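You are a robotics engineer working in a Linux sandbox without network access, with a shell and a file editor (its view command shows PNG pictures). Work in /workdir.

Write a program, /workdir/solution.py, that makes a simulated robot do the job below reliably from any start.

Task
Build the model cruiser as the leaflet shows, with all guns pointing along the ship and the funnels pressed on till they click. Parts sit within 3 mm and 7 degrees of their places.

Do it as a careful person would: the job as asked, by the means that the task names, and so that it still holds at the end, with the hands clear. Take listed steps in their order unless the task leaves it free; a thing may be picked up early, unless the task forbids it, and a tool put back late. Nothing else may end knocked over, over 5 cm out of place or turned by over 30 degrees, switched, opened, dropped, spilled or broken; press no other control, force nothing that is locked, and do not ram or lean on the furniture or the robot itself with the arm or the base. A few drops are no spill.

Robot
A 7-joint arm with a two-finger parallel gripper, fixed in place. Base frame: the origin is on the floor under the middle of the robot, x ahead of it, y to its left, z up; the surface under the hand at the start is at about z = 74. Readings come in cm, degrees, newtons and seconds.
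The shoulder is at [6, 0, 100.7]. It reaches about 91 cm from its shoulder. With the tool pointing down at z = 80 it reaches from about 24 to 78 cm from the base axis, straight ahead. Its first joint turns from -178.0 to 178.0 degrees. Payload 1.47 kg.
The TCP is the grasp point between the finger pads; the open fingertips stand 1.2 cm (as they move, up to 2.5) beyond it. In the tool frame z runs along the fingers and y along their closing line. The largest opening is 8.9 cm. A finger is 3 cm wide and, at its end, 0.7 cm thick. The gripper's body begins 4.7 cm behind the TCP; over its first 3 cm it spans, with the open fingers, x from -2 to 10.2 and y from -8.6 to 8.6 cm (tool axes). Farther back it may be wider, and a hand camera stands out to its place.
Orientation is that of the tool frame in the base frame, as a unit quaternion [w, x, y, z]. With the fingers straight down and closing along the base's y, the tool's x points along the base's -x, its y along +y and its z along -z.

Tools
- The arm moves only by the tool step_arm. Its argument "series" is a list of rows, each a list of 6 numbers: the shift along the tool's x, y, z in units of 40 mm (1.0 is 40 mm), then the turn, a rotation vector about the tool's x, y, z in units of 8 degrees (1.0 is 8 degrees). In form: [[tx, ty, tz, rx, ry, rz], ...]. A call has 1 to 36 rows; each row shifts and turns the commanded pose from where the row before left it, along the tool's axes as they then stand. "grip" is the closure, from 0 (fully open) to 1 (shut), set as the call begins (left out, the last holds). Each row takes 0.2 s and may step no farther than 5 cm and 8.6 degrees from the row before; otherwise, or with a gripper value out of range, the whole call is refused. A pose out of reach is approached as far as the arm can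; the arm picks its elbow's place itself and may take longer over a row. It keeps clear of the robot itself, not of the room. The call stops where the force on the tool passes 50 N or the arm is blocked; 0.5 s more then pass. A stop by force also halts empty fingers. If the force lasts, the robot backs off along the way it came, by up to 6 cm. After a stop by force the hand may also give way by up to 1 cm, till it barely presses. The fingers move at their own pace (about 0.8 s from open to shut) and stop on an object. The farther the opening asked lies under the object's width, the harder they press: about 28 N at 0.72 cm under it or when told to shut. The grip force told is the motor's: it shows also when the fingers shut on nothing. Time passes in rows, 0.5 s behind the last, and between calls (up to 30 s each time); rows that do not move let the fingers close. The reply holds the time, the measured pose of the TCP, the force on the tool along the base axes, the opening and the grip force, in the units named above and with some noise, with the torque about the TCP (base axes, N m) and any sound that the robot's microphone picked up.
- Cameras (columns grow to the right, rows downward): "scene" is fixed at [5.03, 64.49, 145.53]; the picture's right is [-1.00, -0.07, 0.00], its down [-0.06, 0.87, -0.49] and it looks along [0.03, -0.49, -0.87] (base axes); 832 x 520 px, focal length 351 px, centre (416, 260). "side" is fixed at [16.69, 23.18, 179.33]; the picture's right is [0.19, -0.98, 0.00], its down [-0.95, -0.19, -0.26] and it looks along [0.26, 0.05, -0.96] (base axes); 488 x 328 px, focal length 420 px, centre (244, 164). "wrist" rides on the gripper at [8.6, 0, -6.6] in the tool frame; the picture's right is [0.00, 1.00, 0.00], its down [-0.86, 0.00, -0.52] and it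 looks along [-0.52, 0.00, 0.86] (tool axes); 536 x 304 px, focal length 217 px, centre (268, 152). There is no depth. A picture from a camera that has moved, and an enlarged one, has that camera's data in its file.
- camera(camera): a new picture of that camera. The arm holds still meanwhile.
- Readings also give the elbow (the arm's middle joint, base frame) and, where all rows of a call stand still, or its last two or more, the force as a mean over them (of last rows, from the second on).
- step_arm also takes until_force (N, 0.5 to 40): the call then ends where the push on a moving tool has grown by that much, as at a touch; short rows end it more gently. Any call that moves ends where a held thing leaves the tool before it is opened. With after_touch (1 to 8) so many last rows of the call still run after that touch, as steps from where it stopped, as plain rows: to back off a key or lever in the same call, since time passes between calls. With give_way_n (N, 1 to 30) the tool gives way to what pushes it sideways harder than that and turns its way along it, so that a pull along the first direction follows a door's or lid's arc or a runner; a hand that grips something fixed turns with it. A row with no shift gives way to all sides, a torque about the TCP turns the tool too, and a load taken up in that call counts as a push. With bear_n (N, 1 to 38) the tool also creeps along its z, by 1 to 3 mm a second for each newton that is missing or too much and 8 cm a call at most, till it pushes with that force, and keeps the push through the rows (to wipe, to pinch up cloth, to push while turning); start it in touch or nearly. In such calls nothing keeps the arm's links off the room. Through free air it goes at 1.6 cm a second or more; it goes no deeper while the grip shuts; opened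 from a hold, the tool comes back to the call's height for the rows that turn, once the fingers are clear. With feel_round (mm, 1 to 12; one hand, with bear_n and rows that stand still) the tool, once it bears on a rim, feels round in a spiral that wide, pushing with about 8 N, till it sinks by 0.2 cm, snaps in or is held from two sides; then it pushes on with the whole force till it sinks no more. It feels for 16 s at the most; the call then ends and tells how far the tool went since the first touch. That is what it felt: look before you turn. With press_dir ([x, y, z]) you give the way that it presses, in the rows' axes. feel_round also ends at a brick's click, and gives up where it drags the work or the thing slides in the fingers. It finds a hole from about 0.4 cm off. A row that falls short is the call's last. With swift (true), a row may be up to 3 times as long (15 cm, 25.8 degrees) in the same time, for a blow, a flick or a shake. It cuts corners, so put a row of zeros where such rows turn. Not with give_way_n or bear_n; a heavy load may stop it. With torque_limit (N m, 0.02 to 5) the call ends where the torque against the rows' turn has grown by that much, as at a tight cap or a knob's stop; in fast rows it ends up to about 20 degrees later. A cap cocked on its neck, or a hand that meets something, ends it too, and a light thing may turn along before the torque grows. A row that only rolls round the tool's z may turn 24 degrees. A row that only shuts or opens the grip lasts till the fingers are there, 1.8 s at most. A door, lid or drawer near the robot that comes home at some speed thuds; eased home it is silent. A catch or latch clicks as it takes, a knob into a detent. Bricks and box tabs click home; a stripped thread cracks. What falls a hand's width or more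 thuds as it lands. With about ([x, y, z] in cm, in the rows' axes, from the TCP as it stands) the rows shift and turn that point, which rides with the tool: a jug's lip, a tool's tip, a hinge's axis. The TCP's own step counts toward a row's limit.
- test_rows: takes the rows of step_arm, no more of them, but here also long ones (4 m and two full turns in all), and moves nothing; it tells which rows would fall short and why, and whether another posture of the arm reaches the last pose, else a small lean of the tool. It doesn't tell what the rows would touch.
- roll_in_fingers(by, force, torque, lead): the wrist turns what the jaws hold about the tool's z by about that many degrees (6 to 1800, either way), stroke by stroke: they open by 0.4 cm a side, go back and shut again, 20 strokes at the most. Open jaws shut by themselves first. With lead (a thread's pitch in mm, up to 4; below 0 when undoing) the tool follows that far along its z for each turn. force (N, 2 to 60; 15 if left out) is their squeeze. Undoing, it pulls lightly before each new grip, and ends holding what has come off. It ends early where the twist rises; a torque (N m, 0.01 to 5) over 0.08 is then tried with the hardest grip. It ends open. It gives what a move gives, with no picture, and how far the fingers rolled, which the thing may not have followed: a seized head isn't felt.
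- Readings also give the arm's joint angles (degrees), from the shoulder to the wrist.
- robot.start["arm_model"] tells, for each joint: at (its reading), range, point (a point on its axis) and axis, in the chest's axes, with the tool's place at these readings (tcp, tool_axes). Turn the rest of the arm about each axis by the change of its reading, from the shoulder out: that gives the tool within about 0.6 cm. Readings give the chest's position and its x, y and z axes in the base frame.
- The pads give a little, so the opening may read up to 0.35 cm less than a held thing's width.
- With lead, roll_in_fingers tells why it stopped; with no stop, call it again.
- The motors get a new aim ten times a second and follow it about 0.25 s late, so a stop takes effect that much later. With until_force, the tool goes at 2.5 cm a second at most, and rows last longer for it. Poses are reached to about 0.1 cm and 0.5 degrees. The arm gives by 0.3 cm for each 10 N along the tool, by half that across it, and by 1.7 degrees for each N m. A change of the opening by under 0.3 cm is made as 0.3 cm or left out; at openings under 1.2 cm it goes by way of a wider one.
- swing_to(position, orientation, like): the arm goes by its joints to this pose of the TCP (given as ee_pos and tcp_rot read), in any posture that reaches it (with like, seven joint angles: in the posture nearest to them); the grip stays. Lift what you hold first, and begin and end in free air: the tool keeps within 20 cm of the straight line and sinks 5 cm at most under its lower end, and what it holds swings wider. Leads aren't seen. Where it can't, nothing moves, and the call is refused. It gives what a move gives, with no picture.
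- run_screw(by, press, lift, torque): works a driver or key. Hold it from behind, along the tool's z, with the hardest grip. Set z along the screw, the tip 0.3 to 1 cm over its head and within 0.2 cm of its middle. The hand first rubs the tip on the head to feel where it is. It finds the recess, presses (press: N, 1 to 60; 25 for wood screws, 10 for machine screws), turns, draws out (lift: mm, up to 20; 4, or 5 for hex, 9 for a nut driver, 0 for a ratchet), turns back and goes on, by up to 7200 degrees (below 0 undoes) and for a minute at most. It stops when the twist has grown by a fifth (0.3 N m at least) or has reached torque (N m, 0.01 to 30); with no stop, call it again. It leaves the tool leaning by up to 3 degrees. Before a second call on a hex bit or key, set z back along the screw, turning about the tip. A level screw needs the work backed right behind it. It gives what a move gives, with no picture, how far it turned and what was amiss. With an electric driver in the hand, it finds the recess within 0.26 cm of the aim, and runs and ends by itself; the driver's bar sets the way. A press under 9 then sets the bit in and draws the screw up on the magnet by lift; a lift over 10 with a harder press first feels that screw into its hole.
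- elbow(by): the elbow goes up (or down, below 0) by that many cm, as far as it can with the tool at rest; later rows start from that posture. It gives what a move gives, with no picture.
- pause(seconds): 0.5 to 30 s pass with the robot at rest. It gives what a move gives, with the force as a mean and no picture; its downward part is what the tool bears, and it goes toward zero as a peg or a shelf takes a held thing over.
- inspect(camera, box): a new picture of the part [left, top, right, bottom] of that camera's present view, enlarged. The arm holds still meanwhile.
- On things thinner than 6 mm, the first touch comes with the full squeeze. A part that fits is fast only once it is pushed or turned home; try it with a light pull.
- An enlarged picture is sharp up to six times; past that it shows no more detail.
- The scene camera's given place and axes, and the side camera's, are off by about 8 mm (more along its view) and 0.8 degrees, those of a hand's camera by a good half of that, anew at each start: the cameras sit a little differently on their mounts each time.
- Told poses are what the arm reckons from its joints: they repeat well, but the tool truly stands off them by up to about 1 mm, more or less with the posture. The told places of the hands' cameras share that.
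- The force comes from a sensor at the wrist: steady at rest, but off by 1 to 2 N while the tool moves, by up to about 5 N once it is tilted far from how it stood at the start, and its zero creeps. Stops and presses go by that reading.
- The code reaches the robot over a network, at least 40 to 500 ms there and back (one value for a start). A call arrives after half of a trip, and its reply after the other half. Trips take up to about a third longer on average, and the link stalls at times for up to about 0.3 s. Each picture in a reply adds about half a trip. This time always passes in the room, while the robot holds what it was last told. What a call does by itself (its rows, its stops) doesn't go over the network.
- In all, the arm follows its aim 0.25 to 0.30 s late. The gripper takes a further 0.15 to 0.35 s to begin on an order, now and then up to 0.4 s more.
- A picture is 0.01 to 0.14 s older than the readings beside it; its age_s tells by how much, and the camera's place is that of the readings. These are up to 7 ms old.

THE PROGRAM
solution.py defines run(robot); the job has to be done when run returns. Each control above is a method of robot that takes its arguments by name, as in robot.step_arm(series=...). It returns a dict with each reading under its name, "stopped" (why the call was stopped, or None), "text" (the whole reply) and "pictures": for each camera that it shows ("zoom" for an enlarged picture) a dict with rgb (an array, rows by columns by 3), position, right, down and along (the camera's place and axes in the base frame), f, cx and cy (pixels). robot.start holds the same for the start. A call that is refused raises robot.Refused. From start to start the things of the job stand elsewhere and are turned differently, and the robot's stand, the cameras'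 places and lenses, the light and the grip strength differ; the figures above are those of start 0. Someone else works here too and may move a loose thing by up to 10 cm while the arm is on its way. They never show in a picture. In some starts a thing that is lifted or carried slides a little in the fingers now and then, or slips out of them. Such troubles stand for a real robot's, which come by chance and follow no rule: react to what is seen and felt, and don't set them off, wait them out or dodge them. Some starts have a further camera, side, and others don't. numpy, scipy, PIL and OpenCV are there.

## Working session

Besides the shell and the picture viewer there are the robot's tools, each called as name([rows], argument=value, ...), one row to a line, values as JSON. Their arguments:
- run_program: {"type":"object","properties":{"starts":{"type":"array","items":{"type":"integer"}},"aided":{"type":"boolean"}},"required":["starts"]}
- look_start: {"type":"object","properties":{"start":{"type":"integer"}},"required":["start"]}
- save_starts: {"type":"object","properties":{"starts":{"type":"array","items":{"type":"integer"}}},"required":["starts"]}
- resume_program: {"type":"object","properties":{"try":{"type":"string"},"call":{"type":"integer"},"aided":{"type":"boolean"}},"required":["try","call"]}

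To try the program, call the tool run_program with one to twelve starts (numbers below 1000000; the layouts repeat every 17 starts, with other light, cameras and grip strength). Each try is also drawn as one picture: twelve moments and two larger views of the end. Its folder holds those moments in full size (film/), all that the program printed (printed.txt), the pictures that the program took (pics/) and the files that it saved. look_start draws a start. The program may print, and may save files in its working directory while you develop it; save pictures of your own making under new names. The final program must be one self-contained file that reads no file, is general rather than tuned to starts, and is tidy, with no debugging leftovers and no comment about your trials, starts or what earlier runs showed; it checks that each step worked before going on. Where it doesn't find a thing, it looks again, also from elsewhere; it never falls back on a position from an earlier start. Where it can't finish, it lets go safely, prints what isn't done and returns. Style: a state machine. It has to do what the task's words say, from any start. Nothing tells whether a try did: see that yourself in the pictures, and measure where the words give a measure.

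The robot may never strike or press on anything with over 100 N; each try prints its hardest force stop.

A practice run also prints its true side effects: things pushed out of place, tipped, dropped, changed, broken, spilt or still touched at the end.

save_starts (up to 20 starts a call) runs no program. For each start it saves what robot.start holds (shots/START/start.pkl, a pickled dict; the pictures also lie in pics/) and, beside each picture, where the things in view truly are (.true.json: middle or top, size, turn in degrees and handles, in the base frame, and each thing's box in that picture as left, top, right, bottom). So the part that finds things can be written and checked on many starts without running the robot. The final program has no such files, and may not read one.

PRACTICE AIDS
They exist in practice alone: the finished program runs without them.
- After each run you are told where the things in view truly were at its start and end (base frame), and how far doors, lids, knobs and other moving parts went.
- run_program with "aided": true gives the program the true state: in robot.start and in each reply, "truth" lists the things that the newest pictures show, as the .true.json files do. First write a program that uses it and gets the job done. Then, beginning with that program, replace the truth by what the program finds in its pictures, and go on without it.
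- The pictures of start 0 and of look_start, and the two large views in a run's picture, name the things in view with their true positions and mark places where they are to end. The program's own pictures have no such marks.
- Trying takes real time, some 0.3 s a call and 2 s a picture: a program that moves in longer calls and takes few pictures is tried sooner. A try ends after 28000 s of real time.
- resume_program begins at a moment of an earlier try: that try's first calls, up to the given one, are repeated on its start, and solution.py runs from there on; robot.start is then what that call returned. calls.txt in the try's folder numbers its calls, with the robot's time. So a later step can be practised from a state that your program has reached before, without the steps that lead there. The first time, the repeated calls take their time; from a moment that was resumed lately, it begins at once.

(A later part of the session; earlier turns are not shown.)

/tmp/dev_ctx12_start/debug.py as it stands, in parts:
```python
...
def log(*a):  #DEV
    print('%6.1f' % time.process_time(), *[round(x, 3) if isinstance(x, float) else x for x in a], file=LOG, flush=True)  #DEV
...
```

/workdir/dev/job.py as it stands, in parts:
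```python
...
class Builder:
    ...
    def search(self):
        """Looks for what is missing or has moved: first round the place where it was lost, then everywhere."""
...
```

View /workdir/runs/041_start107/film.png

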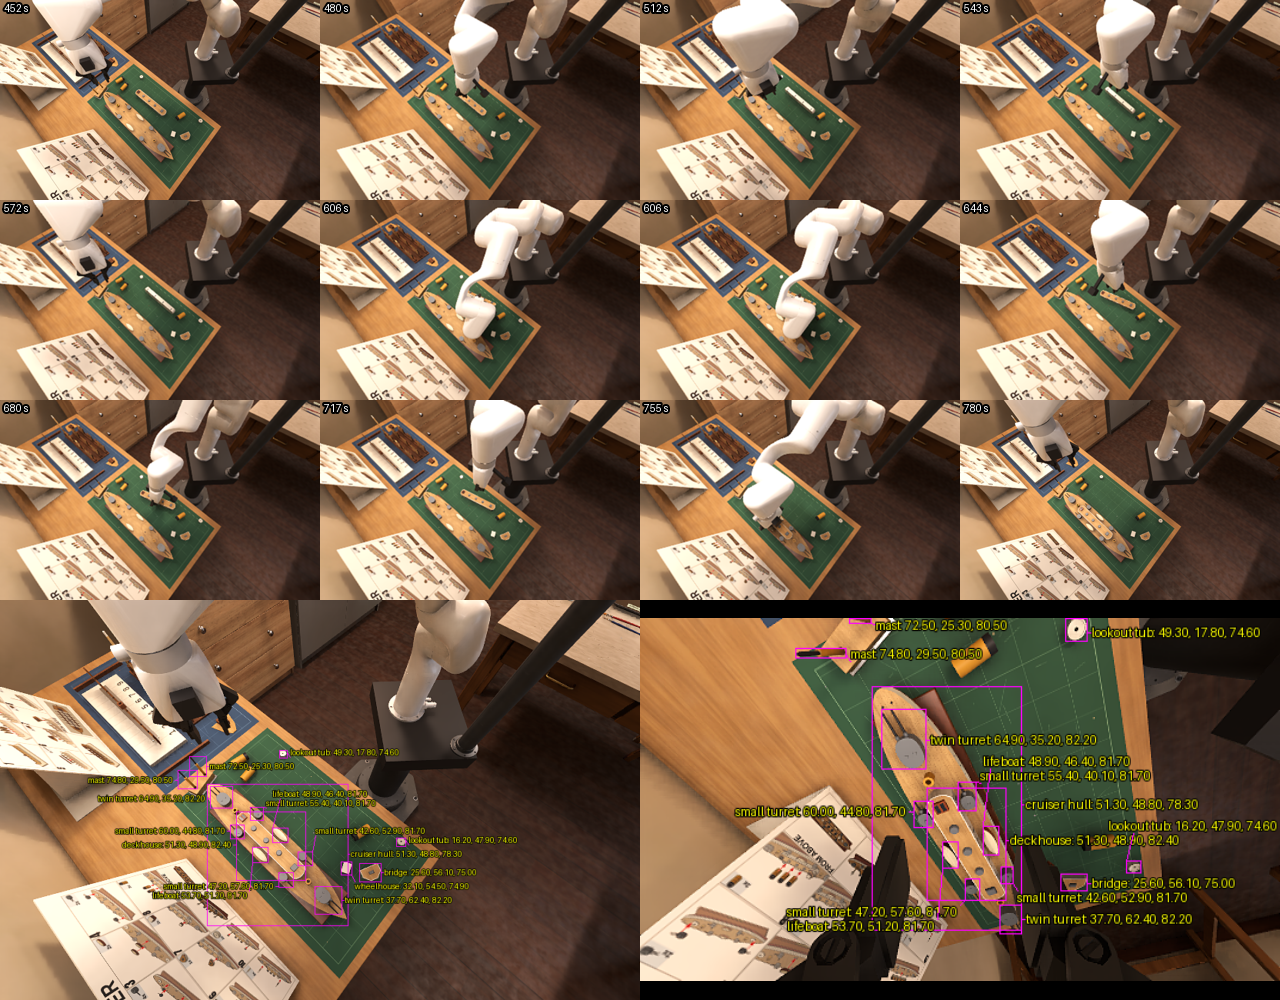

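```bash
cd /workdir; cat dev/arm.py; python3 - <<'E'
import glob,re,collections
for run in sorted(glob.glob('runs/03[68]_start*')):
    kind=None; out=collections.defaultdict(list)
    for l in open(run+'/log.txt'):
        m=re.search(r'PLAN (.*?) cost',l)
        if m: kind=m.group(1)
        m=re.search(r'GRIP ([\d.]+) ([\d.]+) ([\d.]+)',l)
        if m: out[kind].append('%s'%round(float(m.group(3))))
        m=re.search(r'DROPPED (.*?) ([A-Z]+)',l)
        if m: out[m.group(1)].append('D:'+m.group(2))
    print(run[5:],' | '.join(k[:5]+' '+','.join(v) for k,v in out.items()))
E
```

```text
# ---------------------------------------------------------------- moving

class Arm:
    """The robot's controls in terms of tool poses, with its latest readings."""

    def __init__(self, robot):
        self.robot, self.mount, self.clicked = robot, np.eye(4), False
        self.take(robot.start)

    def take(self, reply):
        w, x, y, z = reply['tcp_rot']
        self.pose = pose(reply['ee_pos'], Rotation.from_quat([x, y, z, w]).as_matrix())
        self.opening = reply['gripper_width']
        self.squeeze = reply['gripper_force']  #DEV
        self.force, self.joints = np.array(reply['wrist_force']), np.array(reply['joint angles'])
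        self.stopped, self.at_rest = reply.get('stopped'), False
        self.clicked |= any(noise in str(reply.get('heard', '')) for noise in ('snap', 'click'))
        self.text = reply.get('text', '')  #DEV
        log('   .', self.pose[:3, 3], 'w', self.opening, self.squeeze, 'F', self.force, 'j', self.joints.round(), self.stopped or '', sound(self.text))  #DEV
        return not self.stopped

    def is_at(self, goal):
        off = six_of(inv(self.pose) @ goal)
        return np.linalg.norm(off[:3]) < 0.6 and np.linalg.norm(off[3:]) < 3

    def follow(self, poses, **options):
        """Goes through the poses, one a row; False if the arm was stopped on the way."""
        for first in range(0, len(poses), 36):
            if first and not self.is_at(poses[first - 1]):
                return False
            part = [self.pose] + list(poses[first:first + 36])
            rows = np.array([six_of(inv(a) @ b) for a, b in zip(part, part[1:])]) / (4, 4, 4, 8, 8, 8)
            for half, most in ((rows[:, :3], 1.24), (rows[:, 3:], 1.07)):
                half /= np.maximum(np.linalg.norm(half, axis=1, keepdims=True) / most, 1)
            if not self.take(self.robot.step_arm(series=rows.tolist(), **options)):
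                return False
        return True

    def straight(self, *goals, step=2.0, **options):
        poses, at = [], self.pose
        for goal in goals:
            move = six_of(inv(at) @ goal)
            n = 1 + int(max(np.linalg.norm(move[:3]) / step, np.linalg.norm(move[3:]) / 5))
            poses += [at @ nudge(move * (k + 1) / n) for k in range(n)]
            at = goal
        return self.follow(poses, **options)

    def shift(self, by, step=2.0, **options):
        """A plain shift in whole millimetres of the base's axes, which is as fine as the arm steps."""
        return self.straight(shifted(self.pose, np.round(by, 1)), step=step, **options)

    @staticmethod
    def closure(opening):
        return float(np.clip(1 - opening / WIDEST, 0, 1))

    def set_fingers(self, opening):
        self.take(self.robot.step_arm(series=[[0.0] * 6] * 2, grip=self.closure(opening)))

    def polar(self):
        values = polar(self.pose)
        values[5] = wrap(values[5] + self.joints[6]) - self.joints[6]
        return values

    def out_of_posture(self, by):
        """Whether the elbow has drifted aside by so many degrees, or is about to bend the wrong way."""
        return abs(self.joints[2]) > by or self.joints[3] < 28

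    def straighten(self):
        """Brings the elbow back up where it is out of posture; the hand has to be in free air."""
        posture = Posture(self.pose)
        if self.out_of_posture(15) and np.isfinite(posture.strain[0]):
            x, y, z, w = Rotation.from_matrix(self.pose[:3, :3]).as_quat()
            try:
                self.take(self.robot.swing_to(position=self.pose[:3, 3].tolist(), orientation=[w, x, y, z],
                                              like=posture.joints[0].tolist()))
            except self.robot.Refused:
                pass

    def wait(self, seconds):
        self.take(self.robot.pause(seconds=seconds))
        self.at_rest = True

    def look(self, point=None, width=None):
        """A wrist picture: the whole view, or about width cm of it round a point."""
        if not self.at_rest:
            self.wait(0.5)
        if point is None:
            picture = self.robot.camera(camera='wrist')['pictures']['wrist']
        else:
            whole = self.robot.start['pictures']['wrist']
            size = np.array(whole['rgb'].shape[1::-1], float)
            x, y, z = apply(inv(self.pose @ CAMERA @ self.mount), point)
            half = size / 2 * np.clip(width * whole['f'] / max(z, 1) / size[0], 1 / 6, 1)
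            middle = np.clip((whole['cx'], whole['cy']) + whole['f'] * np.array([x, y]) / max(z, 1), half, size - half)
            box = [*(middle - half).tolist(), *(middle + half).tolist()]
            picture = self.robot.inspect(camera='wrist', box=box)['pictures']['zoom']
        return View(picture, self.pose, self.opening, self.mount)


def joined(a, b):
    """Polar poses a row apart between two such poses, drawn in where they would lie out of reach."""
    d = b - a
    length = np.linalg.norm([d[0] * DEG * max(a[1], b[1]), d[1], d[2]])
    turning = abs(d[0] + d[5]) + math.hypot(d[3], d[4]) + abs(d[0]) * DEG * math.hypot(*b[3:5])
    if length < 0.02 and turning < 0.1:
        return []
    n = 1 + int(max(length / 3.2, turning / 7.5))
    shares = np.unique(np.r_[0.4, 1:n, n - 0.4, n]) / n
    return list(drawn_in(a + d * shares[:, None]))


def drawn_in(values):
    values = np.array(values, float).reshape(-1, 6)
    for _ in range(3):
        values[:, 1] -= 1.1 * (Posture([from_polar(v) for v in values]).stretch - FULL_STRETCH).clip(0)
    return values


036_start77 small 22,21,22,21 | lifeb 18,18 | twin  20,22 | deckh 19 | bridg 20 | wheel 17 | funne 18,16,19 | mast 27,27 | looko 19,21
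036_start81 small 21,27,28,28 | lifeb 18,0,28,21 | twin  27,28 | deckh 28 | bridg 28 | wheel 27 | funne 27,27,27 | mast 27,28 | looko 27,27
036_start82 bridg 28,28 | looko 27,27,27 | small 21,29,28,28 | lifeb 18,19 | twin  28,28 | deckh 28 | wheel 27 | funne 27,27,27 | mast 28,28
036_start83 small 21,27,27,27 | lifeb 17,19 | twin  26,26 | deckh 26 | bridg 27 | wheel 26 | funne 27,26,26,26 | mast 26,28 | looko 26,27
036_start84 lifeb 28,20,19 | small 20,28,28,28 | twin  28,28,28 | deckh 28 | bridg 27 | wheel 28 | funne 27,28,27 | mast 28,28 | looko 28,22
036_start87 small 21,27,21,26,24,27 | lifeb 19,21 | twin  25,26,24 | deckh 21 | bridg 23 | wheel 21 | funne 22,22,22 | mast 26,27 | looko 23,26
036_start88 funne 27,27,27,27,27 | small 21,28,21,28 | lifeb 19,19 | twin  28,28 | deckh 28 | bridg 0,27 | wheel 25 | mast 28,28 | looko 22,27
036_start90 funne 28,28,19,27,28 | small 22,28,20,28 | lifeb 19,19 | twin  28,27,27 | deckh 27 | bridg 27 | wheel 27 | mast 27,28 | looko 28,28
036_start92 funne 28,19,20,20,20 | small 22,22,22,22 | lifeb 0,21,19 | twin  22,22 | deckh 20 | bridg 21 | wheel 19 | mast 28,28 | looko 19,22
036_start93 small 22,22,22,22 | lifeb 14,14 | twin  22,22 | deckh 21 | bridg 22 | wheel 21 | funne 21,22,22 | mast 22,21 | looko 21,22
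036_start95 small 22,22,23,22 | lifeb 19,17 | twin  22,22 | deckh 21 | bridg 20 | wheel 19 | funne 20,20,19 | mast 27,27 | looko 20,28,22
036_start96 twin  28,27,28 | small 28,27,21,27 | lifeb 19,20 | deckh 27 | bridg 28 | wheel 28 | funne 27,27,27,28,27 | mast 28,28 | looko 27,28
038_start103 small 28,28,21,27 | lifeb 20,28 | twin  28,27 | deckh 27 | bridg 28 | wheel 28 | funne 27,27,28,28 | mast 28,28 | looko 27,27
038_start105 funne 27,27,28,27,27 | small 20,28,28,27 | lifeb 20,20 | twin  27,28 | deckh 28,D:ALIGN | bridg 28 | wheel 28 | mast 28,28 | looko 27,27
038_start106 small 28,27,28,28 | lifeb 18,19 | twin  28,27 | deckh 28 | bridg 27 | wheel 27 | funne 27,28,27 | mast 28,28 | looko 27,27
038_start107 funne 28,22,25,21 | small 22,22,22,22 | lifeb 24,19 | twin  25,24 | deckh 22 | bridg 22 | wheel 22 | mast 28,27 | looko 25,22
038_start108 small 18,26,19,26 | lifeb 18,21 | twin  26,26 | deckh 26 | bridg 25 | wheel 26 | funne 25,25,25 | mast 26,26 | looko 20,26
038_start109 funne 27,27,27,28 | small 21,28,28,28 | lifeb 18,19 | twin  28,28 | deckh 28 | bridg 28 | wheel 28 | mast 28,28 | looko 28,27
038_start110 small 28,28,28,20 | lifeb 24,24 | twin  28,27 | deckh 22,D:CARRY,22 | bridg 27 | wheel 22 | funne 22,22,22,25,22 | mast 27,27 | looko 27,25
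038_start111 small 28,28,28,28 | lifeb 20,19 | twin  28,27 | deckh 25 | bridg 27 | wheel 22 | funne 22,23,27 | mast 28,27 | looko 28,27
038_start113 twin  28,27,27 | small 20,28,22,27 | lifeb 20,0,20 | deckh 27 | bridg 28 | wheel 28 | funne 27,27,27,28,27 | mast 27,28 | looko 28,28
038_start114 funne 24,24,24,24 | small 25,25,25,24 | lifeb 16,18 | twin  25,24 | deckh 1,24,24 | bridg 25 | wheel 24 | mast 25,24 | looko 24,24
038_start119 small 21,28,28,28,D:CARRY,20 | lifeb 18,19 | twin  28,27 | deckh 28,D:GRASP,28 | bridg 27 | wheel 28 | funne 27,27,28 | mast 28,28 | looko 27,27
038_start120 small 26,25,19,26 | lifeb 17,25 | twin  26,25 | deckh 26,D:GRASP,26 | bridg 26 | wheel 25 | funne 25,26,26,25 | mast 26,26 | looko 26,26
```

```bash
cd /workdir; python3 - <<'E'
import glob,re,collections
other=collections.Counter()
for run in sorted(glob.glob('runs/0[1234]*_start*')):
    try: L=open(run+'/log.txt').read().split('\n')
    except: continue
    if any('TROUBLE' in l for l in L) and run[5:8] not in('040',): continue
    kind=None; out=[]; oth=[]
    for l in L:
        m=re.search(r'PLAN (.*?) cost.* w ([\d.]+)/.*lean (\d+) (\d+).*pad \[(.*?)\]',l)
        if m: kind=m.group(1); pad='w%s l%s/%s [%s]'%(m.group(2),m.group(3),m.group(4),' '.join(m.group(5).split()))
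        if re.search(r' GRIP ',l) and kind=='deckhouse': out.append(pad)
        m=re.search(r'DROPPED (.*?) ([A-Z]+)',l)
        if m: (out if m.group(1)=='deckhouse' else oth).append('DROP:'+m.group(1)[:5]+':'+m.group(2))
        m=re.search(r'SLID (.*?) \[(.*)\]',l)
        if m: (out if m.group(1)=='deckhouse' else oth).append('slid:'+m.group(1)[:5]+'('+','.join('%.1f'%float(x) for x in m.group(2).split()[0:5:2])+')')
    if out: print(run[5:],' '.join(out),' || ',' '.join(oth)[:150])
E
```

```text
014_start0 w3.9 l0/1 [-4.7 0. 2.8] w3.9 l0/1 [-4.7 0. 2.8]  ||  
019_start0 w3.9 l0/0 [-4.7 0. 2.8]  ||  
021_start1 w5.9 l15/15 [-1.8 -3.3 4.3]  ||  slid:bridg(-0.2,0.4,3.4)
021_start26 w5.9 l0/0 [-0. 1.3 4.3]  ||  slid:wheel(-0.1,0.3,-0.1) slid:funne(1.5,-0.3,1.2) slid:funne(0.5,-0.6,13.8) slid:funne(-0.6,-1.1,-19.8) DROP:funne:GRASP slid:funne(-0.4,0.2,0.3) sli
025_start1 w5.9 l15/15 [-1.8 -3.3 4.3]  ||  
025_start27 w5.9 l0/0 [-0. 1.3 4.3]  ||  
025_start28 w5.9 l0/0 [-0. 1.3 4.3]  ||  
025_start30 w5.9 l0/0 [-0. 1.3 4.3]  ||  slid:lifeb(-0.6,0.1,-3.0) slid:twin (-0.0,0.3,-1.5) slid:funne(0.0,0.3,1.6) slid:funne(0.0,0.4,0.6)
025_start31 w5.9 l0/0 [-0. 1.3 4.3]  ||  
025_start32 w5.9 l0/0 [0. -3.3 4.3]  ||  slid:bridg(0.0,0.4,-0.3) slid:wheel(-0.1,0.3,0.2)
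025_start33 w5.9 l0/0 [0. -3.3 4.3]  ||  
027_start45 w5.9 l0/0 [-0. 1.3 4.3]  ||  
027_start46 w5.9 l0/0 [0. 3.3 4.3] w5.9 l0/0 [0. -3.3 4.3]  ||  
027_start48 w5.9 l0/0 [-0. 1.3 4.3]  ||  
027_start50 w5.9 l0/0 [0. -3.3 4.3] DROP:deckh:CARRY  ||  
030_start59 w5.9 l0/0 [0. -3.3 4.5]  ||  
030_start60 w5.9 l0/0 [-0. 1.3 4.5]  ||  
030_start61 w5.9 l1/0 [-0. 1.3 4.5]  ||  
030_start64 w5.9 l0/0 [-0. 1.3 4.5] DROP:deckh:CARRY w5.9 l12/37 [-2.8 -3.3 4.] w5.9 l0/0 [0. -3.3 4.5]  ||  
032_start68 w5.9 l0/0 [0. -3.3 4.5]  ||  
032_start69 w5.9 l15/15 [-1.5 -3.3 4.4] w5.9 l15/15 [-1.5 -3.3 4.4] DROP:deckh:GRASP w5.9 l16/15 [-1.5 -3.3 4.4] w5.9 l15/15 [-1.5 -3.3 4.4] w5.9 l15/15 [-1.5 -3.3 4.4] w5.9 l15/15 [-1.5 -3.3 4.4] w5.9 l15/15 [-1.5 -3.3 4.4] w5.9 l15/15 [-1.5 -3.3 4.4] DROP:deckh:GRASP w5.9 l17/15 [-1.5 -3.3 4.4] DROP:deckh:GRASP w5.9 l8/8 [-0.3 -3.2 4.5] DROP:deckh:GRASP w5.9 l9/8 [-0.3 -3.2 4.5] slid:deckh(-0.7,1.2,28.9) slid:deckh(-0.2,0.5,0.1) w5.9 l9/8 [-0.3 -3.2 4.5] DROP:deckh:GRASP w5.9 l9/8 [-0.3 -3.2 4.5] DROP:deckh:GRASP w5.9 l9/8 [-0.3 -3.2 4.5] DROP:deckh:GRASP  ||  slid:mast(-0.7,-0.5,3.6) slid:mast(1.0,0.4,-2.2)
032_start70 w5.9 l0/0 [-0. 1.3 4.5]  ||  slid:twin (0.1,-0.0,1.1)
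032_start71 w5.9 l0/0 [-0. 1.3 4.5]  ||  
032_start72 w5.9 l0/0 [-0. 1.3 4.5]  ||  
032_start73 w5.9 l0/0 [0. -3.3 4.5]  ||  
032_start74 w5.9 l7/7 [-0.3 1.2 4.5] w5.9 l8/7 [-0.3 1.2 4.5] DROP:deckh:LOWER w5.9 l7/7 [-0.3 1.2 4.5] DROP:deckh:CARRY w5.9 l7/7 [-0.3 1.2 4.5] w5.9 l8/7 [-0.3 1.2 4.5] DROP:deckh:LOWER w5.9 l8/7 [-0.3 1.2 4.5] w5.9 l8/7 [-0.3 1.2 4.5] DROP:deckh:GRASP w5.9 l8/7 [-0.3 1.2 4.5] w5.9 l8/7 [-0.3 1.2 4.5] DROP:deckh:LOWER w5.9 l7/7 [-0.3 1.2 4.5] DROP:deckh:LOWER w5.9 l8/7 [-0.3 1.2 4.5] w5.9 l8/7 [-0.3 1.2 4.5]  ||  
032_start75 w5.9 l0/0 [-0. 1.3 4.5]  ||  
033_start76 w5.9 l0/0 [0. -3.3 4.3]  ||  slid:twin (-0.2,-0.1,0.2)
033_start78 w3.9 l1/0 [0. 0. 3.8]  ||  
033_start79 w3.9 l0/0 [0. 0. 3.8]  ||  slid:funne(2.9,-2.9,0.2)
033_start80 w5.9 l0/0 [0. 3.3 4.3] w3.9 l0/0 [0. 0. 3.8]  ||  
033_start85 w3.9 l0/0 [0. 0. 3.8]  ||  
033_start86 w5.9 l15/15 [-1.8 -3.3 4.3]  ||  slid:small(-0.1,0.1,0.2) slid:lifeb(0.1,-0.0,-3.6)
033_start89 w3.9 l0/0 [0. 0. 3.8]  ||  
033_start91 w3.9 l0/0 [0.4 0. 3.8] w3.9 l0/0 [0. 0. 3.8] DROP:deckh:GRASP w3.9 l1/0 [0. 0. 3.8]  ||  slid:small(-0.1,-0.0,0.2) slid:lifeb(0.5,0.1,-0.8)
036_start77 w5.9 l0/0 [-0. 1.3 4.3]  ||  
036_start81 w5.9 l0/0 [-0. 1.3 4.3]  ||  
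036_start82 w3.9 l0/0 [0. 0. 3.8]  ||  
036_start83 w3.9 l1/0 [0. 0. 3.8]  ||  slid:twin (-0.1,0.1,-0.2)
036_start84 w5.9 l0/0 [-0. 1.3 4.3]  ||  
036_start87 w5.9 l0/0 [-0. 1.3 4.3]  ||  
036_start88 w5.9 l0/0 [-0. 1.3 4.3]  ||  
036_start90 w3.9 l0/0 [0. 0. 3.8]  ||  
036_start92 w5.9 l0/0 [0. -3.3 4.3]  ||  
036_start93 w5.9 l0/0 [0. -3.3 4.3]  ||  
036_start95 w3.9 l1/0 [0. 0. 3.8]  ||  
036_start96 w3.9 l0/0 [0. 0. 3.8]  ||  
038_start103 w5.9 l15/15 [-1.8 -3.3 4.3]  ||  
038_start105 w5.9 l0/0 [-0. 1.3 4.3] DROP:deckh:ALIGN  ||  slid:bridg(-0.0,0.2,0.1)
038_start106 w3.9 l0/0 [0. 0. 3.8]  ||  
038_start107 w3.9 l0/0 [0. 0. 3.8]  ||  
038_start108 w5.9 l8/8 [-1.5 1.2 4.3]  ||  
038_start109 w5.9 l0/0 [0. -3.3 4.3]  ||  
038_start110 w5.9 l0/0 [0. -3.3 4.3] DROP:deckh:CARRY w5.9 l3/0 [0. -3.3 4.3] slid:deckh(0.0,0.0,-3.1)  ||  
038_start111 w5.9 l0/0 [-0. 1.3 4.3]  ||  
038_start113 w3.9 l0/0 [0. 0. 3.8]  ||  
038_start114 w5.9 l0/0 [-0. -1.3 4.3] w5.9 l0/0 [-0. -1.3 4.3] w3.9 l0/0 [0.4 0. 3.8]  ||  slid:twin (-0.1,0.0,-1.2)
038_start119 w3.9 l0/0 [0. 0. 3.8] DROP:deckh:GRASP w3.9 l1/0 [0. 0. 3.8]  ||  DROP:small:CARRY slid:funne(0.1,0.3,2.6)
038_start120 w5.9 l15/15 [-1.8 -3.3 4.3] DROP:deckh:GRASP w5.9 l16/15 [-1.8 -3.3 4.3]  ||  slid:funne(0.0,0.4,0.4)
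040_start107 w3.9 l0/0 [0. 0. 3.8] DROP:deckh:GRASP w3.9 l1/0 [0. 0. 3.8] DROP:deckh:CARRY w3.9 l0/0 [0. 0. 3.8] slid:deckh(0.0,0.2,-0.1)  ||  
041_start107 w2.2 l17/48 [0.4 1.1 3.4] w3.9 l0/0 [0. 0. 3.8] DROP:deckh:GRASP w3.9 l0/0 [0. 0. 3.8]  ||  
```

```bash
cd /workdir
dev/b final; awk 'length>120' solution.py; grep -c DEV solution.py; python3 -c "import solution"; cp solution.py /tmp/final_v1.py; dev/b; grep -n "^TROUBLE\|^DROP_Y\|^RESUME" solution.py
```

```text
2355 ../solution.py
0
2480 ../solution.py
47:RESUME = None  #DEV
80:TROUBLE = 0  #DEV
82:DROP_Y, STOP_AT = None, None  #DEV
```

run_program(starts=[121,122,123,124,125,126,127,128,129,130,131,132])

```text
start 121: the program ran to its end; ended at 1059 s after 582 calls; force stops 0; side effects: none; picture: runs/042_start121/film.png
truly, at the start (base frame, cm): cruiser hull middle [55.2, 47.4, 78.3], turned -44.0 degrees; small turret middle [24.6, 49.7, 74.7], turned 83.0 degrees; small turret middle [43.7, 73.6, 74.7], turned 17.0 degrees; small turret middle [41.0, 38.5, 74.7], turned -50.0 degrees; small turret middle [60.6, 6.4, 74.7], turned 147.0 degrees; twin turret middle [31.7, 45.1, 74.8], turned -130.0 degrees; lifeboat middle [44.7, 32.5, 74.7], turned -109.0 degrees; twin turret middle [80.1, 22.8, 74.8], turned -65.0 degrees; lifeboat middle [61.4, 25.3, 74.7], turned -101.0 degrees; deckhouse middle [49.6, 38.7, 75.4], turned -39.0 degrees; bridge middle [27.7, 63.6, 75.0], turned -3.0 degrees; wheelhouse middle [41.3, 24.1, 74.9], turned -6.0 degrees; mast middle [65.2, 16.5, 80.5], turned -50.0 degrees; lookout tub middle [57.7, 13.1, 74.6], turned 116.0 degrees; mast middle [68.9, 19.6, 80.5], turned -50.0 degrees; lookout tub middle [30.9, 51.7, 74.6], turned 40.0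 degrees
truly, at the end (base frame, cm): cruiser hull middle [55.2, 47.4, 78.3], turned -44.0 degrees; small turret middle [51.0, 56.1, 81.7], turned -45.0 degrees; small turret middle [64.0, 43.5, 81.7], turned 136.0 degrees; small turret middle [59.4, 38.8, 81.7], turned 136.0 degrees; small turret middle [46.4, 51.3, 81.7], turned -44.0 degrees; twin turret middle [41.4, 60.8, 82.2], turned -44.0 degrees; lifeboat middle [57.6, 49.9, 81.7], turned 136.0 degrees; twin turret middle [69.0, 34.0, 82.2], turned 136.0 degrees; lifeboat middle [52.8, 45.0, 81.7], turned 136.0 degrees; deckhouse middle [55.2, 47.4, 82.4], turned -44.0 degrees; bridge middle [49.0, 53.6, 84.2], turned -44.0 degrees; wheelhouse middle [49.1, 53.5, 85.7], turned 137.0 degrees; mast middle [45.8, 56.6, 87.1], turned 45.0 degrees; lookout tub middle [64.6, 38.3, 89.8], turned 31.0 degrees; mast middle [64.6, 38.3, 87.1], turned -75.0 degrees; lookout tub middle [45.9, 56.6, 89.8], turned 166.0 degrees
The cruiser is built.

start 122: the program ran to its end; ended at 992 s after 549 calls; force stops 0; side effects: none; picture: runs/042_start122/film.png
truly, at the start (base frame, cm): cruiser hull middle [51.3, 48.8, 78.3], turned -45.0 degrees; small turret middle [27.2, 52.1, 74.7], turned -173.0 degrees; small turret middle [23.7, 46.1, 74.7], turned -38.0 degrees; small turret middle [47.2, 22.2, 74.7], turned 26.0 degrees; small turret middle [81.4, 26.3, 74.7], turned 164.0 degrees; twin turret middle [21.2, 60.0, 74.8], turned 128.0 degrees; lifeboat middle [37.6, 25.6, 74.7], turned -6.0 degrees; twin turret middle [70.7, 16.6, 74.8], turned 115.0 degrees; lifeboat middle [25.9, 38.3, 74.7], turned -23.0 degrees; deckhouse middle [42.8, 43.3, 75.4], turned -42.0 degrees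; bridge middle [14.7, 52.2, 75.0], turned 129.0 degrees; wheelhouse middle [31.6, 40.2, 74.9], turned 91.0 degrees; mast middle [61.4, 19.4, 80.5], turned -41.0 degrees; lookout tub middle [36.6, 37.9, 74.6], turned -109.0 degrees; mast middle [64.5, 23.0, 80.5], turned -41.0 degrees; lookout tub middle [30.3, 48.0, 74.6], turned -124.0 degrees
truly, at the end (base frame, cm): cruiser hull middle [51.3, 48.8, 78.3], turned -45.0 degrees; small turret middle [42.6, 52.9, 81.7], turned -45.0 degrees; small turret middle [55.4, 40.1, 81.7], turned 135.0 degrees; small turret middle [47.2, 57.6, 81.7], turned -46.0 degrees; small turret middle [60.0, 44.8, 81.7], turned 135.0 degrees; twin turret middle [37.7, 62.4, 82.2], turned -45.0 degrees; lifeboat middle [53.7, 51.3, 81.7], turned -45.0 degrees; twin turret middle [65.0, 35.2, 82.2], turned 135.0 degrees; lifeboat middle [48.9, 46.4, 81.7], turned 135.0 degrees; deckhouse middle [51.3, 48.9, 82.4], turned -45.0 degrees; bridge middle [45.1, 55.0, 84.2], turned -45.0 degrees; wheelhouse middle [45.2, 54.9, 85.7], turned -45.0 degrees; mast middle [60.6, 39.6, 87.1], turned 45.0 degrees; lookout tub middle [60.6, 39.6, 89.8], turned 65.0 degrees; lookout tub middle [42.1, 58.2, 89.8], turned 163.0 degrees; funnel middle [55.2, 45.0, 85.9], turned -69.0 degrees
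The cruiser is built.

start 123: the program ran to its end; ended at 1140 s after 548 calls; force stops 0; side effects: none; picture: runs/042_start123/film.png
truly, at the start (base frame, cm): cruiser hull middle [47.1, 52.6, 78.3], turned -45.0 degrees; small turret middle [8.1, 54.7, 74.7], turned 34.0 degrees; small turret middle [17.2, 48.7, 74.7], turned 104.0 degrees; small turret middle [61.7, 16.6, 74.7], turned -5.0 degrees; small turret middle [54.3, 7.8, 74.7], turned 37.0 degrees; twin turret middle [25.6, 59.1, 74.8], turned 138.0 degrees; lifeboat middle [21.7, 43.5, 74.7], turned -122.0 degrees; twin turret middle [33.9, 29.6, 74.8], turned 29.0 degrees; lifeboat middle [26.4, 31.0, 74.7], turned -136.0 degrees; deckhouse middle [39.5, 40.9, 75.4], turned -57.0 degrees; bridge middle [14.5, 57.6, 75.0], turned -142.0 degrees; wheelhouse middle [9.7, 45.4, 74.9], turned -137.0 degrees; mast middle [44.1, 22.0, 80.5], turned -67.0 degrees; lookout tub middle [48.6, 15.2, 74.6], turned 168.0 degrees; mast middle [48.5, 23.9, 80.5], turned -67.0 degrees; lookout tub middle [15.0, 44.0, 74.6], turned 131.0 degrees
truly, at the end (base frame, cm): cruiser hull middle [47.1, 52.6, 78.3], turned -45.0 degrees; small turret middle [43.1, 61.4, 81.7], turned -46.0 degrees; small turret middle [51.1, 43.9, 81.7], turned 135.0 degrees; small turret middle [38.4, 56.8, 81.7], turned -45.0 degrees; small turret middle [55.8, 48.4, 81.7], turned 135.0 degrees; twin turret middle [33.6, 66.4, 82.2], turned -45.0 degrees; lifeboat middle [44.7, 50.2, 81.7], turned -45.0 degrees; twin turret middle [60.6, 38.9, 82.2], turned 135.0 degrees; lifeboat middle [49.5, 55.0, 81.7], turned 134.0 degrees; deckhouse middle [47.1, 52.6, 82.4], turned -46.0 degrees; bridge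 middle [41.0, 58.9, 84.2], turned -46.0 degrees; wheelhouse middle [41.1, 58.8, 85.7], turned -45.0 degrees; mast middle [56.3, 43.2, 87.1], turned 45.0 degrees; lookout tub middle [38.0, 61.9, 89.8], turned -29.0 degrees; mast middle [37.9, 61.9, 87.1], turned 119.0 degrees; lookout tub middle [56.3, 43.3, 89.8], turned 89.0 degrees
The cruiser is built.

start 124: the program ran to its end; ended at 2445 s after 1113 calls; force stops 0; side effects: none; picture: runs/042_start124/film.png
truly, at the start (base frame, cm): cruiser hull middle [51.3, 48.8, 78.3], turned -45.0 degrees; small turret middle [32.6, 46.1, 74.7], turned -48.0 degrees; small turret middle [26.7, 67.9, 74.7], turned 46.0 degrees; small turret middle [45.5, 23.2, 74.7], turned 51.0 degrees; small turret middle [37.2, 27.9, 74.7], turned 11.0 degrees; twin turret middle [35.4, 78.5, 74.8], turned -140.0 degrees; lifeboat middle [19.4, 43.5, 74.7], turned 28.0 degrees; twin turret middle [30.0, 36.6, 74.8], turned 59.0 degrees; lifeboat middle [53.2, 9.9, 74.7], turned 168.0 degrees; deckhouse middle [43.8, 35.9, 75.4], turned -43.0 degrees; bridge middle [25.6, 56.1, 75.0], turned -71.0 degrees; wheelhouse middle [32.1, 54.5, 74.9], turned -21.0 degrees; mast middle [72.5, 25.3, 80.5], turned -29.0 degrees; lookout tub middle [49.3, 17.8, 74.6], turned 157.0 degrees; mast middle [74.8, 29.5, 80.5], turned -29.0 degrees; lookout tub middle [16.2, 47.9, 74.6], turned 82.0 degrees
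truly, at the end (base frame, cm): cruiser hull middle [51.3, 48.8, 78.3], turned -45.0 degrees; small turret middle [42.6, 52.9, 81.7], turned -45.0 degrees; small turret middle [60.0, 44.8, 81.7], turned 135.0 degrees; small turret middle [47.2, 57.6, 81.7], turned -45.0 degrees; small turret middle [55.4, 40.1, 81.7], turned 135.0 degrees; twin turret middle [64.9, 35.2, 82.2], turned 135.0 degrees; lifeboat middle [53.7, 51.3, 81.7], turned -45.0 degrees; twin turret middle [37.7, 62.5, 82.2], turned -45.0 degrees; lifeboat middle [48.9, 46.4, 81.7], turned -45.0 degrees; deckhouse middle [51.3, 48.9, 82.4], turned -45.0 degrees; bridge middle [45.1, 55.1, 84.2], turned -45.0 degrees; wheelhouse middle [45.3, 55.0, 85.7], turned -44.0 degrees; mast middle [42.1, 58.1, 87.1], turned 30.0 degrees; lookout tub middle [49.3, 17.8, 74.6], turned 157.0 degrees; mast middle [74.8, 29.5, 80.5], turned -29.0 degrees; lookout tub middle [42.1, 58.1, 89.8], turned -145.0 degrees
Not done: aft mast; aft lookout tub

start 125: the program ran to its end; ended at 1394 s after 629 calls; force stops 0; side effects: none; picture: runs/042_start125/film.png
truly, at the start (base frame, cm): cruiser hull middle [51.9, 52.7, 78.3], turned -47.0 degrees; small turret middle [25.2, 67.4, 74.7], turned -3.0 degrees; small turret middle [11.2, 57.9, 74.7], turned -48.0 degrees; small turret middle [60.3, 25.9, 74.7], turned 81.0 degrees; small turret middle [40.5, 26.3, 74.7], turned -93.0 degrees; twin turret middle [26.0, 53.5, 74.8], turned -134.0 degrees; lifeboat middle [18.9, 63.0, 74.7], turned 177.0 degrees; twin turret middle [49.2, 19.1, 74.8], turned -15.0 degrees; lifeboat middle [44.2, 30.8, 74.7], turned 108.0 degrees; deckhouse middle [43.7, 45.1, 75.4], turned -52.0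 degrees; bridge middle [14.0, 49.4, 75.0], turned 162.0 degrees; wheelhouse middle [29.9, 33.8, 74.9], turned 37.0 degrees; mast middle [52.1, 28.4, 80.5], turned -46.0 degrees; lookout tub middle [34.5, 39.1, 74.6], turned -69.0 degrees; mast middle [55.5, 31.7, 80.5], turned -46.0 degrees; lookout tub middle [28.4, 63.0, 74.6], turned 73.0 degrees
truly, at the end (base frame, cm): cruiser hull middle [51.9, 52.7, 78.3], turned -47.0 degrees; small turret middle [48.1, 61.5, 81.7], turned -48.0 degrees; small turret middle [43.3, 57.1, 81.7], turned -47.0 degrees; small turret middle [55.7, 43.9, 81.7], turned 133.0 degrees; small turret middle [60.5, 48.4, 81.7], turned 134.0 degrees; twin turret middle [65.1, 38.8, 82.2], turned 133.0 degrees; lifeboat middle [49.4, 50.4, 81.7], turned -47.0 degrees; twin turret middle [38.7, 66.8, 82.2], turned -47.0 degrees; lifeboat middle [54.4, 55.1, 81.7], turned 133.0 degrees; deckhouse middle [51.9, 52.7, 82.4], turned -47.0 degrees; bridge middle [45.9, 59.0, 84.2], turned -46.0 degrees; wheelhouse middle [46.1, 58.9, 85.7], turned 134.0 degrees; mast middle [60.9, 43.2, 87.1], turned -77.0 degrees; lookout tub middle [60.9, 43.3, 89.8], turned 156.0 degrees; mast middle [42.9, 62.3, 87.1], turned 135.0 degrees; lookout tub middle [43.0, 62.3, 89.8], turned 163.0 degrees
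The cruiser is built.

start 126: the program ran to its end; ended at 1322 s after 679 calls; force stops 0; side effects: none; picture: runs/042_start126/film.png
truly, at the start (base frame, cm): cruiser hull middle [51.3, 48.8, 78.3], turned -45.0 degrees; small turret middle [40.3, 33.2, 74.7], turned 68.0 degrees; small turret middle [31.6, 54.2, 74.7], turned 35.0 degrees; small turret middle [36.0, 29.2, 74.7], turned -70.0 degrees; small turret middle [54.3, 27.0, 74.7], turned 13.0 degrees; twin turret middle [23.7, 40.6, 74.8], turned 73.0 degrees; lifeboat middle [34.9, 41.2, 74.7], turned -38.0 degrees; twin turret middle [55.9, 12.4, 74.8], turned -134.0 degrees; lifeboat middle [27.5, 31.5, 74.7], turned 79.0 degrees; deckhouse middle [45.9, 39.5, 75.4], turned -40.0 degrees; bridge middle [12.1, 50.2, 75.0], turned -135.0 degrees; wheelhouse middle [43.3, 27.2, 74.9], turned -75.0 degrees; mast middle [65.6, 17.2, 80.5], turned -16.0 degrees; lookout tub middle [61.3, 26.4, 74.6], turned -136.0 degrees; mast middle [66.9, 21.8, 80.5], turned -16.0 degrees; lookout tub middle [25.5, 54.3, 74.6], turned 43.0 degrees
truly, at the end (base frame, cm): cruiser hull middle [51.3, 48.8, 78.3], turned -45.0 degrees; small turret middle [47.2, 57.6, 81.7], turned -45.0 degrees; small turret middle [55.4, 40.1, 81.7], turned 135.0 degrees; small turret middle [60.0, 44.8, 81.7], turned 135.0 degrees; small turret middle [42.6, 52.9, 81.7], turned -45.0 degrees; twin turret middle [37.7, 62.5, 82.2], turned -45.0 degrees; lifeboat middle [48.9, 46.4, 81.7], turned 135.0 degrees; twin turret middle [55.9, 12.4, 74.8], turned -134.0 degrees; lifeboat middle [53.7, 51.2, 81.7], turned -45.0 degrees; deckhouse middle [51.3, 48.8, 82.4], turned -45.0 degrees; bridge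 middle [45.1, 55.0, 84.2], turned -45.0 degrees; wheelhouse middle [45.3, 54.9, 85.7], turned -45.0 degrees; mast middle [60.6, 39.6, 87.1], turned 45.0 degrees; lookout tub middle [60.6, 39.5, 89.8], turned 104.0 degrees; mast middle [42.1, 58.1, 87.1], turned -90.0 degrees; lookout tub middle [42.1, 58.1, 89.8], turned 90.0 degrees
Not done: aft twin turret

start 127: the program ran to its end; ended at 1098 s after 518 calls; force stops 0; side effects: none; picture: runs/042_start127/film.png
truly, at the start (base frame, cm): cruiser hull middle [55.8, 3.3, 78.3], turned -90.0 degrees; small turret middle [57.4, 32.6, 74.7], turned -79.0 degrees; small turret middle [28.3, 0.8, 74.7], turned -10.0 degrees; small turret middle [36.2, -11.4, 74.7], turned -175.0 degrees; small turret middle [65.9, -14.8, 74.7], turned 155.0 degrees; twin turret middle [66.1, 4.0, 74.8], turned -102.0 degrees; lifeboat middle [30.8, 31.1, 74.7], turned 51.0 degrees; twin turret middle [36.4, -4.8, 74.8], turned -24.0 degrees; lifeboat middle [38.4, -17.7, 74.7], turned -55.0 degrees; deckhouse middle [45.9, -2.8, 75.4], turned -93.0 degrees; bridge middle [41.3, 26.5, 75.0], turned 42.0 degrees; wheelhouse middle [29.4, 8.0, 74.9], turned -138.0 degrees; mast middle [37.5, -27.1, 80.5], turned -65.0 degrees; lookout tub middle [46.1, 16.1, 74.6], turned 105.0 degrees; mast middle [41.8, -25.0, 80.5], turned -65.0 degrees; lookout tub middle [33.8, 23.4, 74.6], turned -125.0 degrees
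truly, at the end (base frame, cm): cruiser hull middle [55.8, 3.3, 78.3], turned -90.0 degrees; small turret middle [52.5, 12.3, 81.7], turned -90.0 degrees; small turret middle [59.1, -5.8, 81.7], turned 90.0 degrees; small turret middle [52.5, -5.8, 81.7], turned 90.0 degrees; small turret middle [59.1, 12.3, 81.7], turned -90.0 degrees; twin turret middle [55.8, -16.0, 82.2], turned 90.0 degrees; lifeboat middle [52.4, 3.3, 81.7], turned 90.0 degrees; twin turret middle [55.8, 22.5, 82.2], turned -90.0 degrees; lifeboat middle [59.2, 3.3, 81.7], turned -90.0 degrees; deckhouse middle [55.8, 3.2, 82.4], turned -90.0 degrees; bridge middle [55.8, 12.0, 84.2], turned -90.0 degrees; wheelhouse middle [55.8, 11.8, 85.7], turned 89.0 degrees; mast middle [55.8, 16.4, 87.1], turned 180.0 degrees; lookout tub middle [55.9, 16.4, 89.8], turned 60.0 degrees; mast middle [55.8, -9.8, 87.1], turned 180.0 degrees; lookout tub middle [55.8, -9.8, 89.8], turned 89.0 degrees
The cruiser is built.

start 128: the program ran to its end; ended at 1001 s after 534 calls; force stops 0; side effects: none; picture: runs/042_start128/film.png
truly, at the start (base frame, cm): cruiser hull middle [44.2, 48.8, 78.3], turned -45.0 degrees; small turret middle [37.6, 67.4, 74.7], turned -44.0 degrees; small turret middle [14.4, 56.0, 74.7], turned 27.0 degrees; small turret middle [29.5, 32.5, 74.7], turned 133.0 degrees; small turret middle [28.8, 39.6, 74.7], turned -48.0 degrees; twin turret middle [6.8, 50.5, 74.8], turned 4.0 degrees; lifeboat middle [20.5, 51.7, 74.7], turned 98.0 degrees; twin turret middle [52.1, 11.5, 74.8], turned -140.0 degrees; lifeboat middle [68.2, 41.2, 74.7], turned -12.0 degrees; deckhouse middle [36.9, 41.8, 75.4], turned -47.0 degrees; bridge middle [14.9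, 47.6, 75.0], turned -145.0 degrees; wheelhouse middle [41.8, 21.3, 74.9], turned 5.0 degrees; mast middle [58.1, 17.4, 80.5], turned -67.0 degrees; lookout tub middle [36.1, 23.3, 74.6], turned 92.0 degrees; mast middle [62.5, 19.3, 80.5], turned -67.0 degrees; lookout tub middle [23.8, 68.8, 74.6], turned 108.0 degrees
truly, at the end (base frame, cm): cruiser hull middle [44.2, 48.8, 78.3], turned -45.0 degrees; small turret middle [53.0, 44.7, 81.7], turned 134.0 degrees; small turret middle [35.5, 52.9, 81.7], turned -45.0 degrees; small turret middle [48.3, 40.1, 81.7], turned 135.0 degrees; small turret middle [40.2, 57.6, 81.7], turned -45.0 degrees; twin turret middle [30.6, 62.5, 82.2], turned -45.0 degrees; lifeboat middle [41.8, 46.4, 81.7], turned -45.0 degrees; twin turret middle [57.9, 35.2, 82.2], turned 135.0 degrees; lifeboat middle [46.7, 51.2, 81.7], turned 135.0 degrees; deckhouse middle [44.2, 48.9, 82.4], turned -45.0 degrees; bridge middle [38.1, 55.1, 84.2], turned -45.0 degrees; wheelhouse middle [38.2, 55.0, 85.7], turned -45.0 degrees; mast middle [35.0, 58.1, 87.1], turned -152.0 degrees; lookout tub middle [53.5, 39.7, 89.8], turned -30.0 degrees; mast middle [53.5, 39.6, 87.1], turned -90.0 degrees; lookout tub middle [35.0, 58.2, 89.8], turned 105.0 degrees
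The cruiser is built.

start 129: the program ran to its end; ended at 1272 s after 596 calls; force stops 0; side effects: none; picture: runs/042_start129/film.png
truly, at the start (base frame, cm): cruiser hull middle [49.6, 50.6, 78.3], turned -46.0 degrees; small turret middle [30.3, 56.4, 74.7], turned 111.0 degrees; small turret middle [19.1, 50.2, 74.7], turned -27.0 degrees; small turret middle [81.3, 29.8, 74.7], turned 41.0 degrees; small turret middle [55.1, 16.2, 74.7], turned 74.0 degrees; twin turret middle [22.6, 42.1, 74.8], turned -46.0 degrees; lifeboat middle [44.0, 43.4, 74.7], turned -54.0 degrees; twin turret middle [58.1, 24.1, 74.8], turned 147.0 degrees; lifeboat middle [51.3, 21.7, 74.7], turned 46.0 degrees; deckhouse middle [42.9, 37.8, 75.4], turned -45.0 degrees; bridge middle [16.4, 58.6, 75.0], turned -69.0 degrees; wheelhouse middle [42.9, 29.3, 74.9], turned -154.0 degrees; mast middle [66.1, 16.3, 80.5], turned -22.0 degrees; lookout tub middle [49.0, 13.2, 74.6], turned 3.0 degrees; mast middle [67.9, 20.7, 80.5], turned -22.0 degrees; lookout tub middle [53.2, 60.7, 74.6], turned 127.0 degrees
truly, at the end (base frame, cm): cruiser hull middle [49.6, 50.6, 78.3], turned -46.0 degrees; small turret middle [53.6, 41.8, 81.7], turned 134.0 degrees; small turret middle [45.8, 59.4, 81.7], turned -47.0 degrees; small turret middle [58.3, 46.3, 81.7], turned 134.0 degrees; small turret middle [41.0, 54.9, 81.7], turned -46.0 degrees; twin turret middle [63.0, 36.8, 82.2], turned 134.0 degrees; lifeboat middle [52.1, 53.0, 81.7], turned -46.0 degrees; twin turret middle [36.3, 64.5, 82.2], turned -46.0 degrees; lifeboat middle [47.2, 48.2, 81.7], turned 134.0 degrees; deckhouse middle [49.7, 50.6, 82.4], turned -46.0 degrees; bridge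 middle [43.6, 56.9, 84.2], turned -46.0 degrees; wheelhouse middle [43.7, 56.8, 85.7], turned -46.0 degrees; mast middle [40.5, 60.1, 87.1], turned -148.0 degrees; lookout tub middle [40.6, 60.1, 89.8], turned 167.0 degrees; mast middle [58.8, 41.2, 87.1], turned -91.0 degrees; lookout tub middle [58.7, 41.2, 89.8], turned 98.0 degrees
The cruiser is built.

start 130: the program ran to its end; ended at 1158 s after 589 calls; force stops 0; side effects: none; picture: runs/042_start130/film.png
truly, at the start (base frame, cm): cruiser hull middle [47.8, 52.4, 78.3], turned -45.0 degrees; small turret middle [29.8, 36.3, 74.7], turned 53.0 degrees; small turret middle [26.0, 60.7, 74.7], turned -52.0 degrees; small turret middle [52.4, 9.8, 74.7], turned -126.0 degrees; small turret middle [54.2, 32.7, 74.7], turned -19.0 degrees; twin turret middle [37.3, 74.9, 74.8], turned -43.0 degrees; lifeboat middle [37.8, 32.4, 74.7], turned 22.0 degrees; twin turret middle [75.7, 31.7, 74.8], turned 47.0 degrees; lifeboat middle [19.6, 45.4, 74.7], turned -16.0 degrees; deckhouse middle [39.9, 42.1, 75.4], turned -54.0 degrees; bridge middle [17.4, 53.2, 75.0], turned -67.0 degrees; wheelhouse middle [29.2, 77.3, 74.9], turned 153.0 degrees; mast middle [53.9, 19.9, 80.5], turned -58.0 degrees; lookout tub middle [44.5, 21.2, 74.6], turned 143.0 degrees; mast middle [58.0, 22.5, 80.5], turned -58.0 degrees; lookout tub middle [21.2, 68.5, 74.6], turned 150.0 degrees
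truly, at the end (base frame, cm): cruiser hull middle [47.8, 52.4, 78.3], turned -45.0 degrees; small turret middle [43.7, 61.2, 81.7], turned -46.0 degrees; small turret middle [51.9, 43.6, 81.7], turned 135.0 degrees; small turret middle [39.0, 56.4, 81.7], turned -45.0 degrees; small turret middle [56.5, 48.3, 81.7], turned 135.0 degrees; twin turret middle [34.2, 66.0, 82.2], turned -45.0 degrees; lifeboat middle [50.2, 54.8, 81.7], turned -45.0 degrees; twin turret middle [61.4, 38.7, 82.2], turned 135.0 degrees; lifeboat middle [45.4, 50.0, 81.7], turned -45.0 degrees; deckhouse middle [47.8, 52.4, 82.4], turned -45.0 degrees; bridge middle [41.6, 58.6, 84.2], turned -45.0 degrees; wheelhouse middle [41.7, 58.4, 85.7], turned 135.0 degrees; mast middle [57.0, 43.1, 87.1], turned -90.0 degrees; lookout tub middle [57.1, 43.1, 89.8], turned -53.0 degrees; mast middle [38.5, 61.6, 87.1], turned -180.0 degrees; lookout tub middle [38.6, 61.7, 89.8], turned -165.0 degrees
The cruiser is built.

start 131: the program ran to its end; ended at 1068 s after 576 calls; force stops 0; side effects: none; picture: runs/042_start131/film.png
truly, at the start (base frame, cm): cruiser hull middle [54.8, 38.2, 78.3], turned -45.0 degrees; small turret middle [30.6, 50.8, 74.7], turned 133.0 degrees; small turret middle [29.2, 38.9, 74.7], turned 15.0 degrees; small turret middle [80.0, 18.9, 74.7], turned -152.0 degrees; small turret middle [54.5, 10.9, 74.7], turned 132.0 degrees; twin turret middle [46.8, 58.8, 74.8], turned -50.0 degrees; lifeboat middle [56.4, 17.8, 74.7], turned 99.0 degrees; twin turret middle [63.2, 14.4, 74.8], turned 52.0 degrees; lifeboat middle [60.9, -1.6, 74.7], turned 171.0 degrees; deckhouse middle [46.1, 32.1, 75.4], turned 131.0 degrees; bridge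 middle [20.6, 44.2, 75.0], turned -77.0 degrees; wheelhouse middle [44.5, 15.6, 74.9], turned 107.0 degrees; mast middle [65.4, 5.7, 80.5], turned -41.0 degrees; lookout tub middle [52.6, 5.2, 74.6], turned 63.0 degrees; mast middle [68.5, 9.3, 80.5], turned -41.0 degrees; lookout tub middle [18.3, 36.4, 74.6], turned -164.0 degrees
truly, at the end (base frame, cm): cruiser hull middle [54.8, 38.2, 78.3], turned -45.0 degrees; small turret middle [46.1, 42.2, 81.7], turned -45.0 degrees; small turret middle [58.9, 29.5, 81.7], turned 135.0 degrees; small turret middle [63.6, 34.1, 81.7], turned 135.0 degrees; small turret middle [50.8, 47.0, 81.7], turned -45.0 degrees; twin turret middle [68.5, 24.6, 82.2], turned 135.0 degrees; lifeboat middle [57.3, 40.6, 81.7], turned -45.0 degrees; twin turret middle [41.2, 51.9, 82.2], turned -45.0 degrees; lifeboat middle [52.4, 35.8, 81.7], turned 135.0 degrees; deckhouse middle [54.9, 38.2, 82.4], turned -45.0 degrees; bridge middle [48.7, 44.4, 84.2], turned -45.0 degrees; wheelhouse middle [48.8, 44.3, 85.7], turned 135.0 degrees; mast middle [64.1, 29.0, 87.1], turned -136.0 degrees; lookout tub middle [45.6, 47.5, 89.8], turned -163.0 degrees; mast middle [45.6, 47.5, 87.1], turned -89.0 degrees; lookout tub middle [64.1, 29.0, 89.8], turned 59.0 degrees
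The cruiser is built.

start 132: the program ran to its end; ended at 999 s after 520 calls; force stops 0; side effects: none; picture: runs/042_start132/film.png
truly, at the start (base frame, cm): cruiser hull middle [44.2, 48.8, 78.3], turned -45.0 degrees; small turret middle [7.4, 48.9, 74.7], turned -161.0 degrees; small turret middle [19.9, 57.0, 74.7], turned 44.0 degrees; small turret middle [31.2, 36.7, 74.7], turned -90.0 degrees; small turret middle [70.6, 27.9, 74.7], turned -167.0 degrees; twin turret middle [14.7, 46.9, 74.8], turned -132.0 degrees; lifeboat middle [41.5, 64.6, 74.7], turned 172.0 degrees; twin turret middle [53.0, 24.7, 74.8], turned -75.0 degrees; lifeboat middle [33.0, 30.6, 74.7], turned -148.0 degrees; deckhouse middle [34.7, 43.5, 75.4], turned -49.0 degrees; bridge middle [29.8, 76.2, 75.0], turned -151.0 degrees; wheelhouse middle [24.9, 71.6, 74.9], turned 140.0 degrees; mast middle [59.2, 16.6, 80.5], turned -38.0 degrees; lookout tub middle [65.0, 41.1, 74.6], turned 173.0 degrees; mast middle [62.2, 20.4, 80.5], turned -38.0 degrees; lookout tub middle [18.8, 62.6, 74.6], turned -141.0 degrees
truly, at the end (base frame, cm): cruiser hull middle [44.2, 48.8, 78.3], turned -45.0 degrees; small turret middle [48.3, 40.1, 81.7], turned 135.0 degrees; small turret middle [35.5, 52.9, 81.7], turned -45.0 degrees; small turret middle [53.0, 44.8, 81.7], turned 135.0 degrees; small turret middle [40.2, 57.6, 81.7], turned -45.0 degrees; twin turret middle [57.8, 35.3, 82.2], turned 135.0 degrees; lifeboat middle [46.6, 51.2, 81.7], turned 135.0 degrees; twin turret middle [30.6, 62.4, 82.2], turned -45.0 degrees; lifeboat middle [41.8, 46.4, 81.7], turned -45.0 degrees; deckhouse middle [44.2, 48.9, 82.4], turned -45.0 degrees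; bridge middle [38.1, 55.1, 84.2], turned -45.0 degrees; wheelhouse middle [38.2, 55.0, 85.7], turned 135.0 degrees; mast middle [53.5, 39.6, 87.1], turned 45.0 degrees; lookout tub middle [53.4, 39.6, 89.8], turned -52.0 degrees; mast middle [35.0, 58.1, 87.1], turned 45.0 degrees; lookout tub middle [34.9, 58.0, 89.8], turned -3.0 degrees
The cruiser is built.
```

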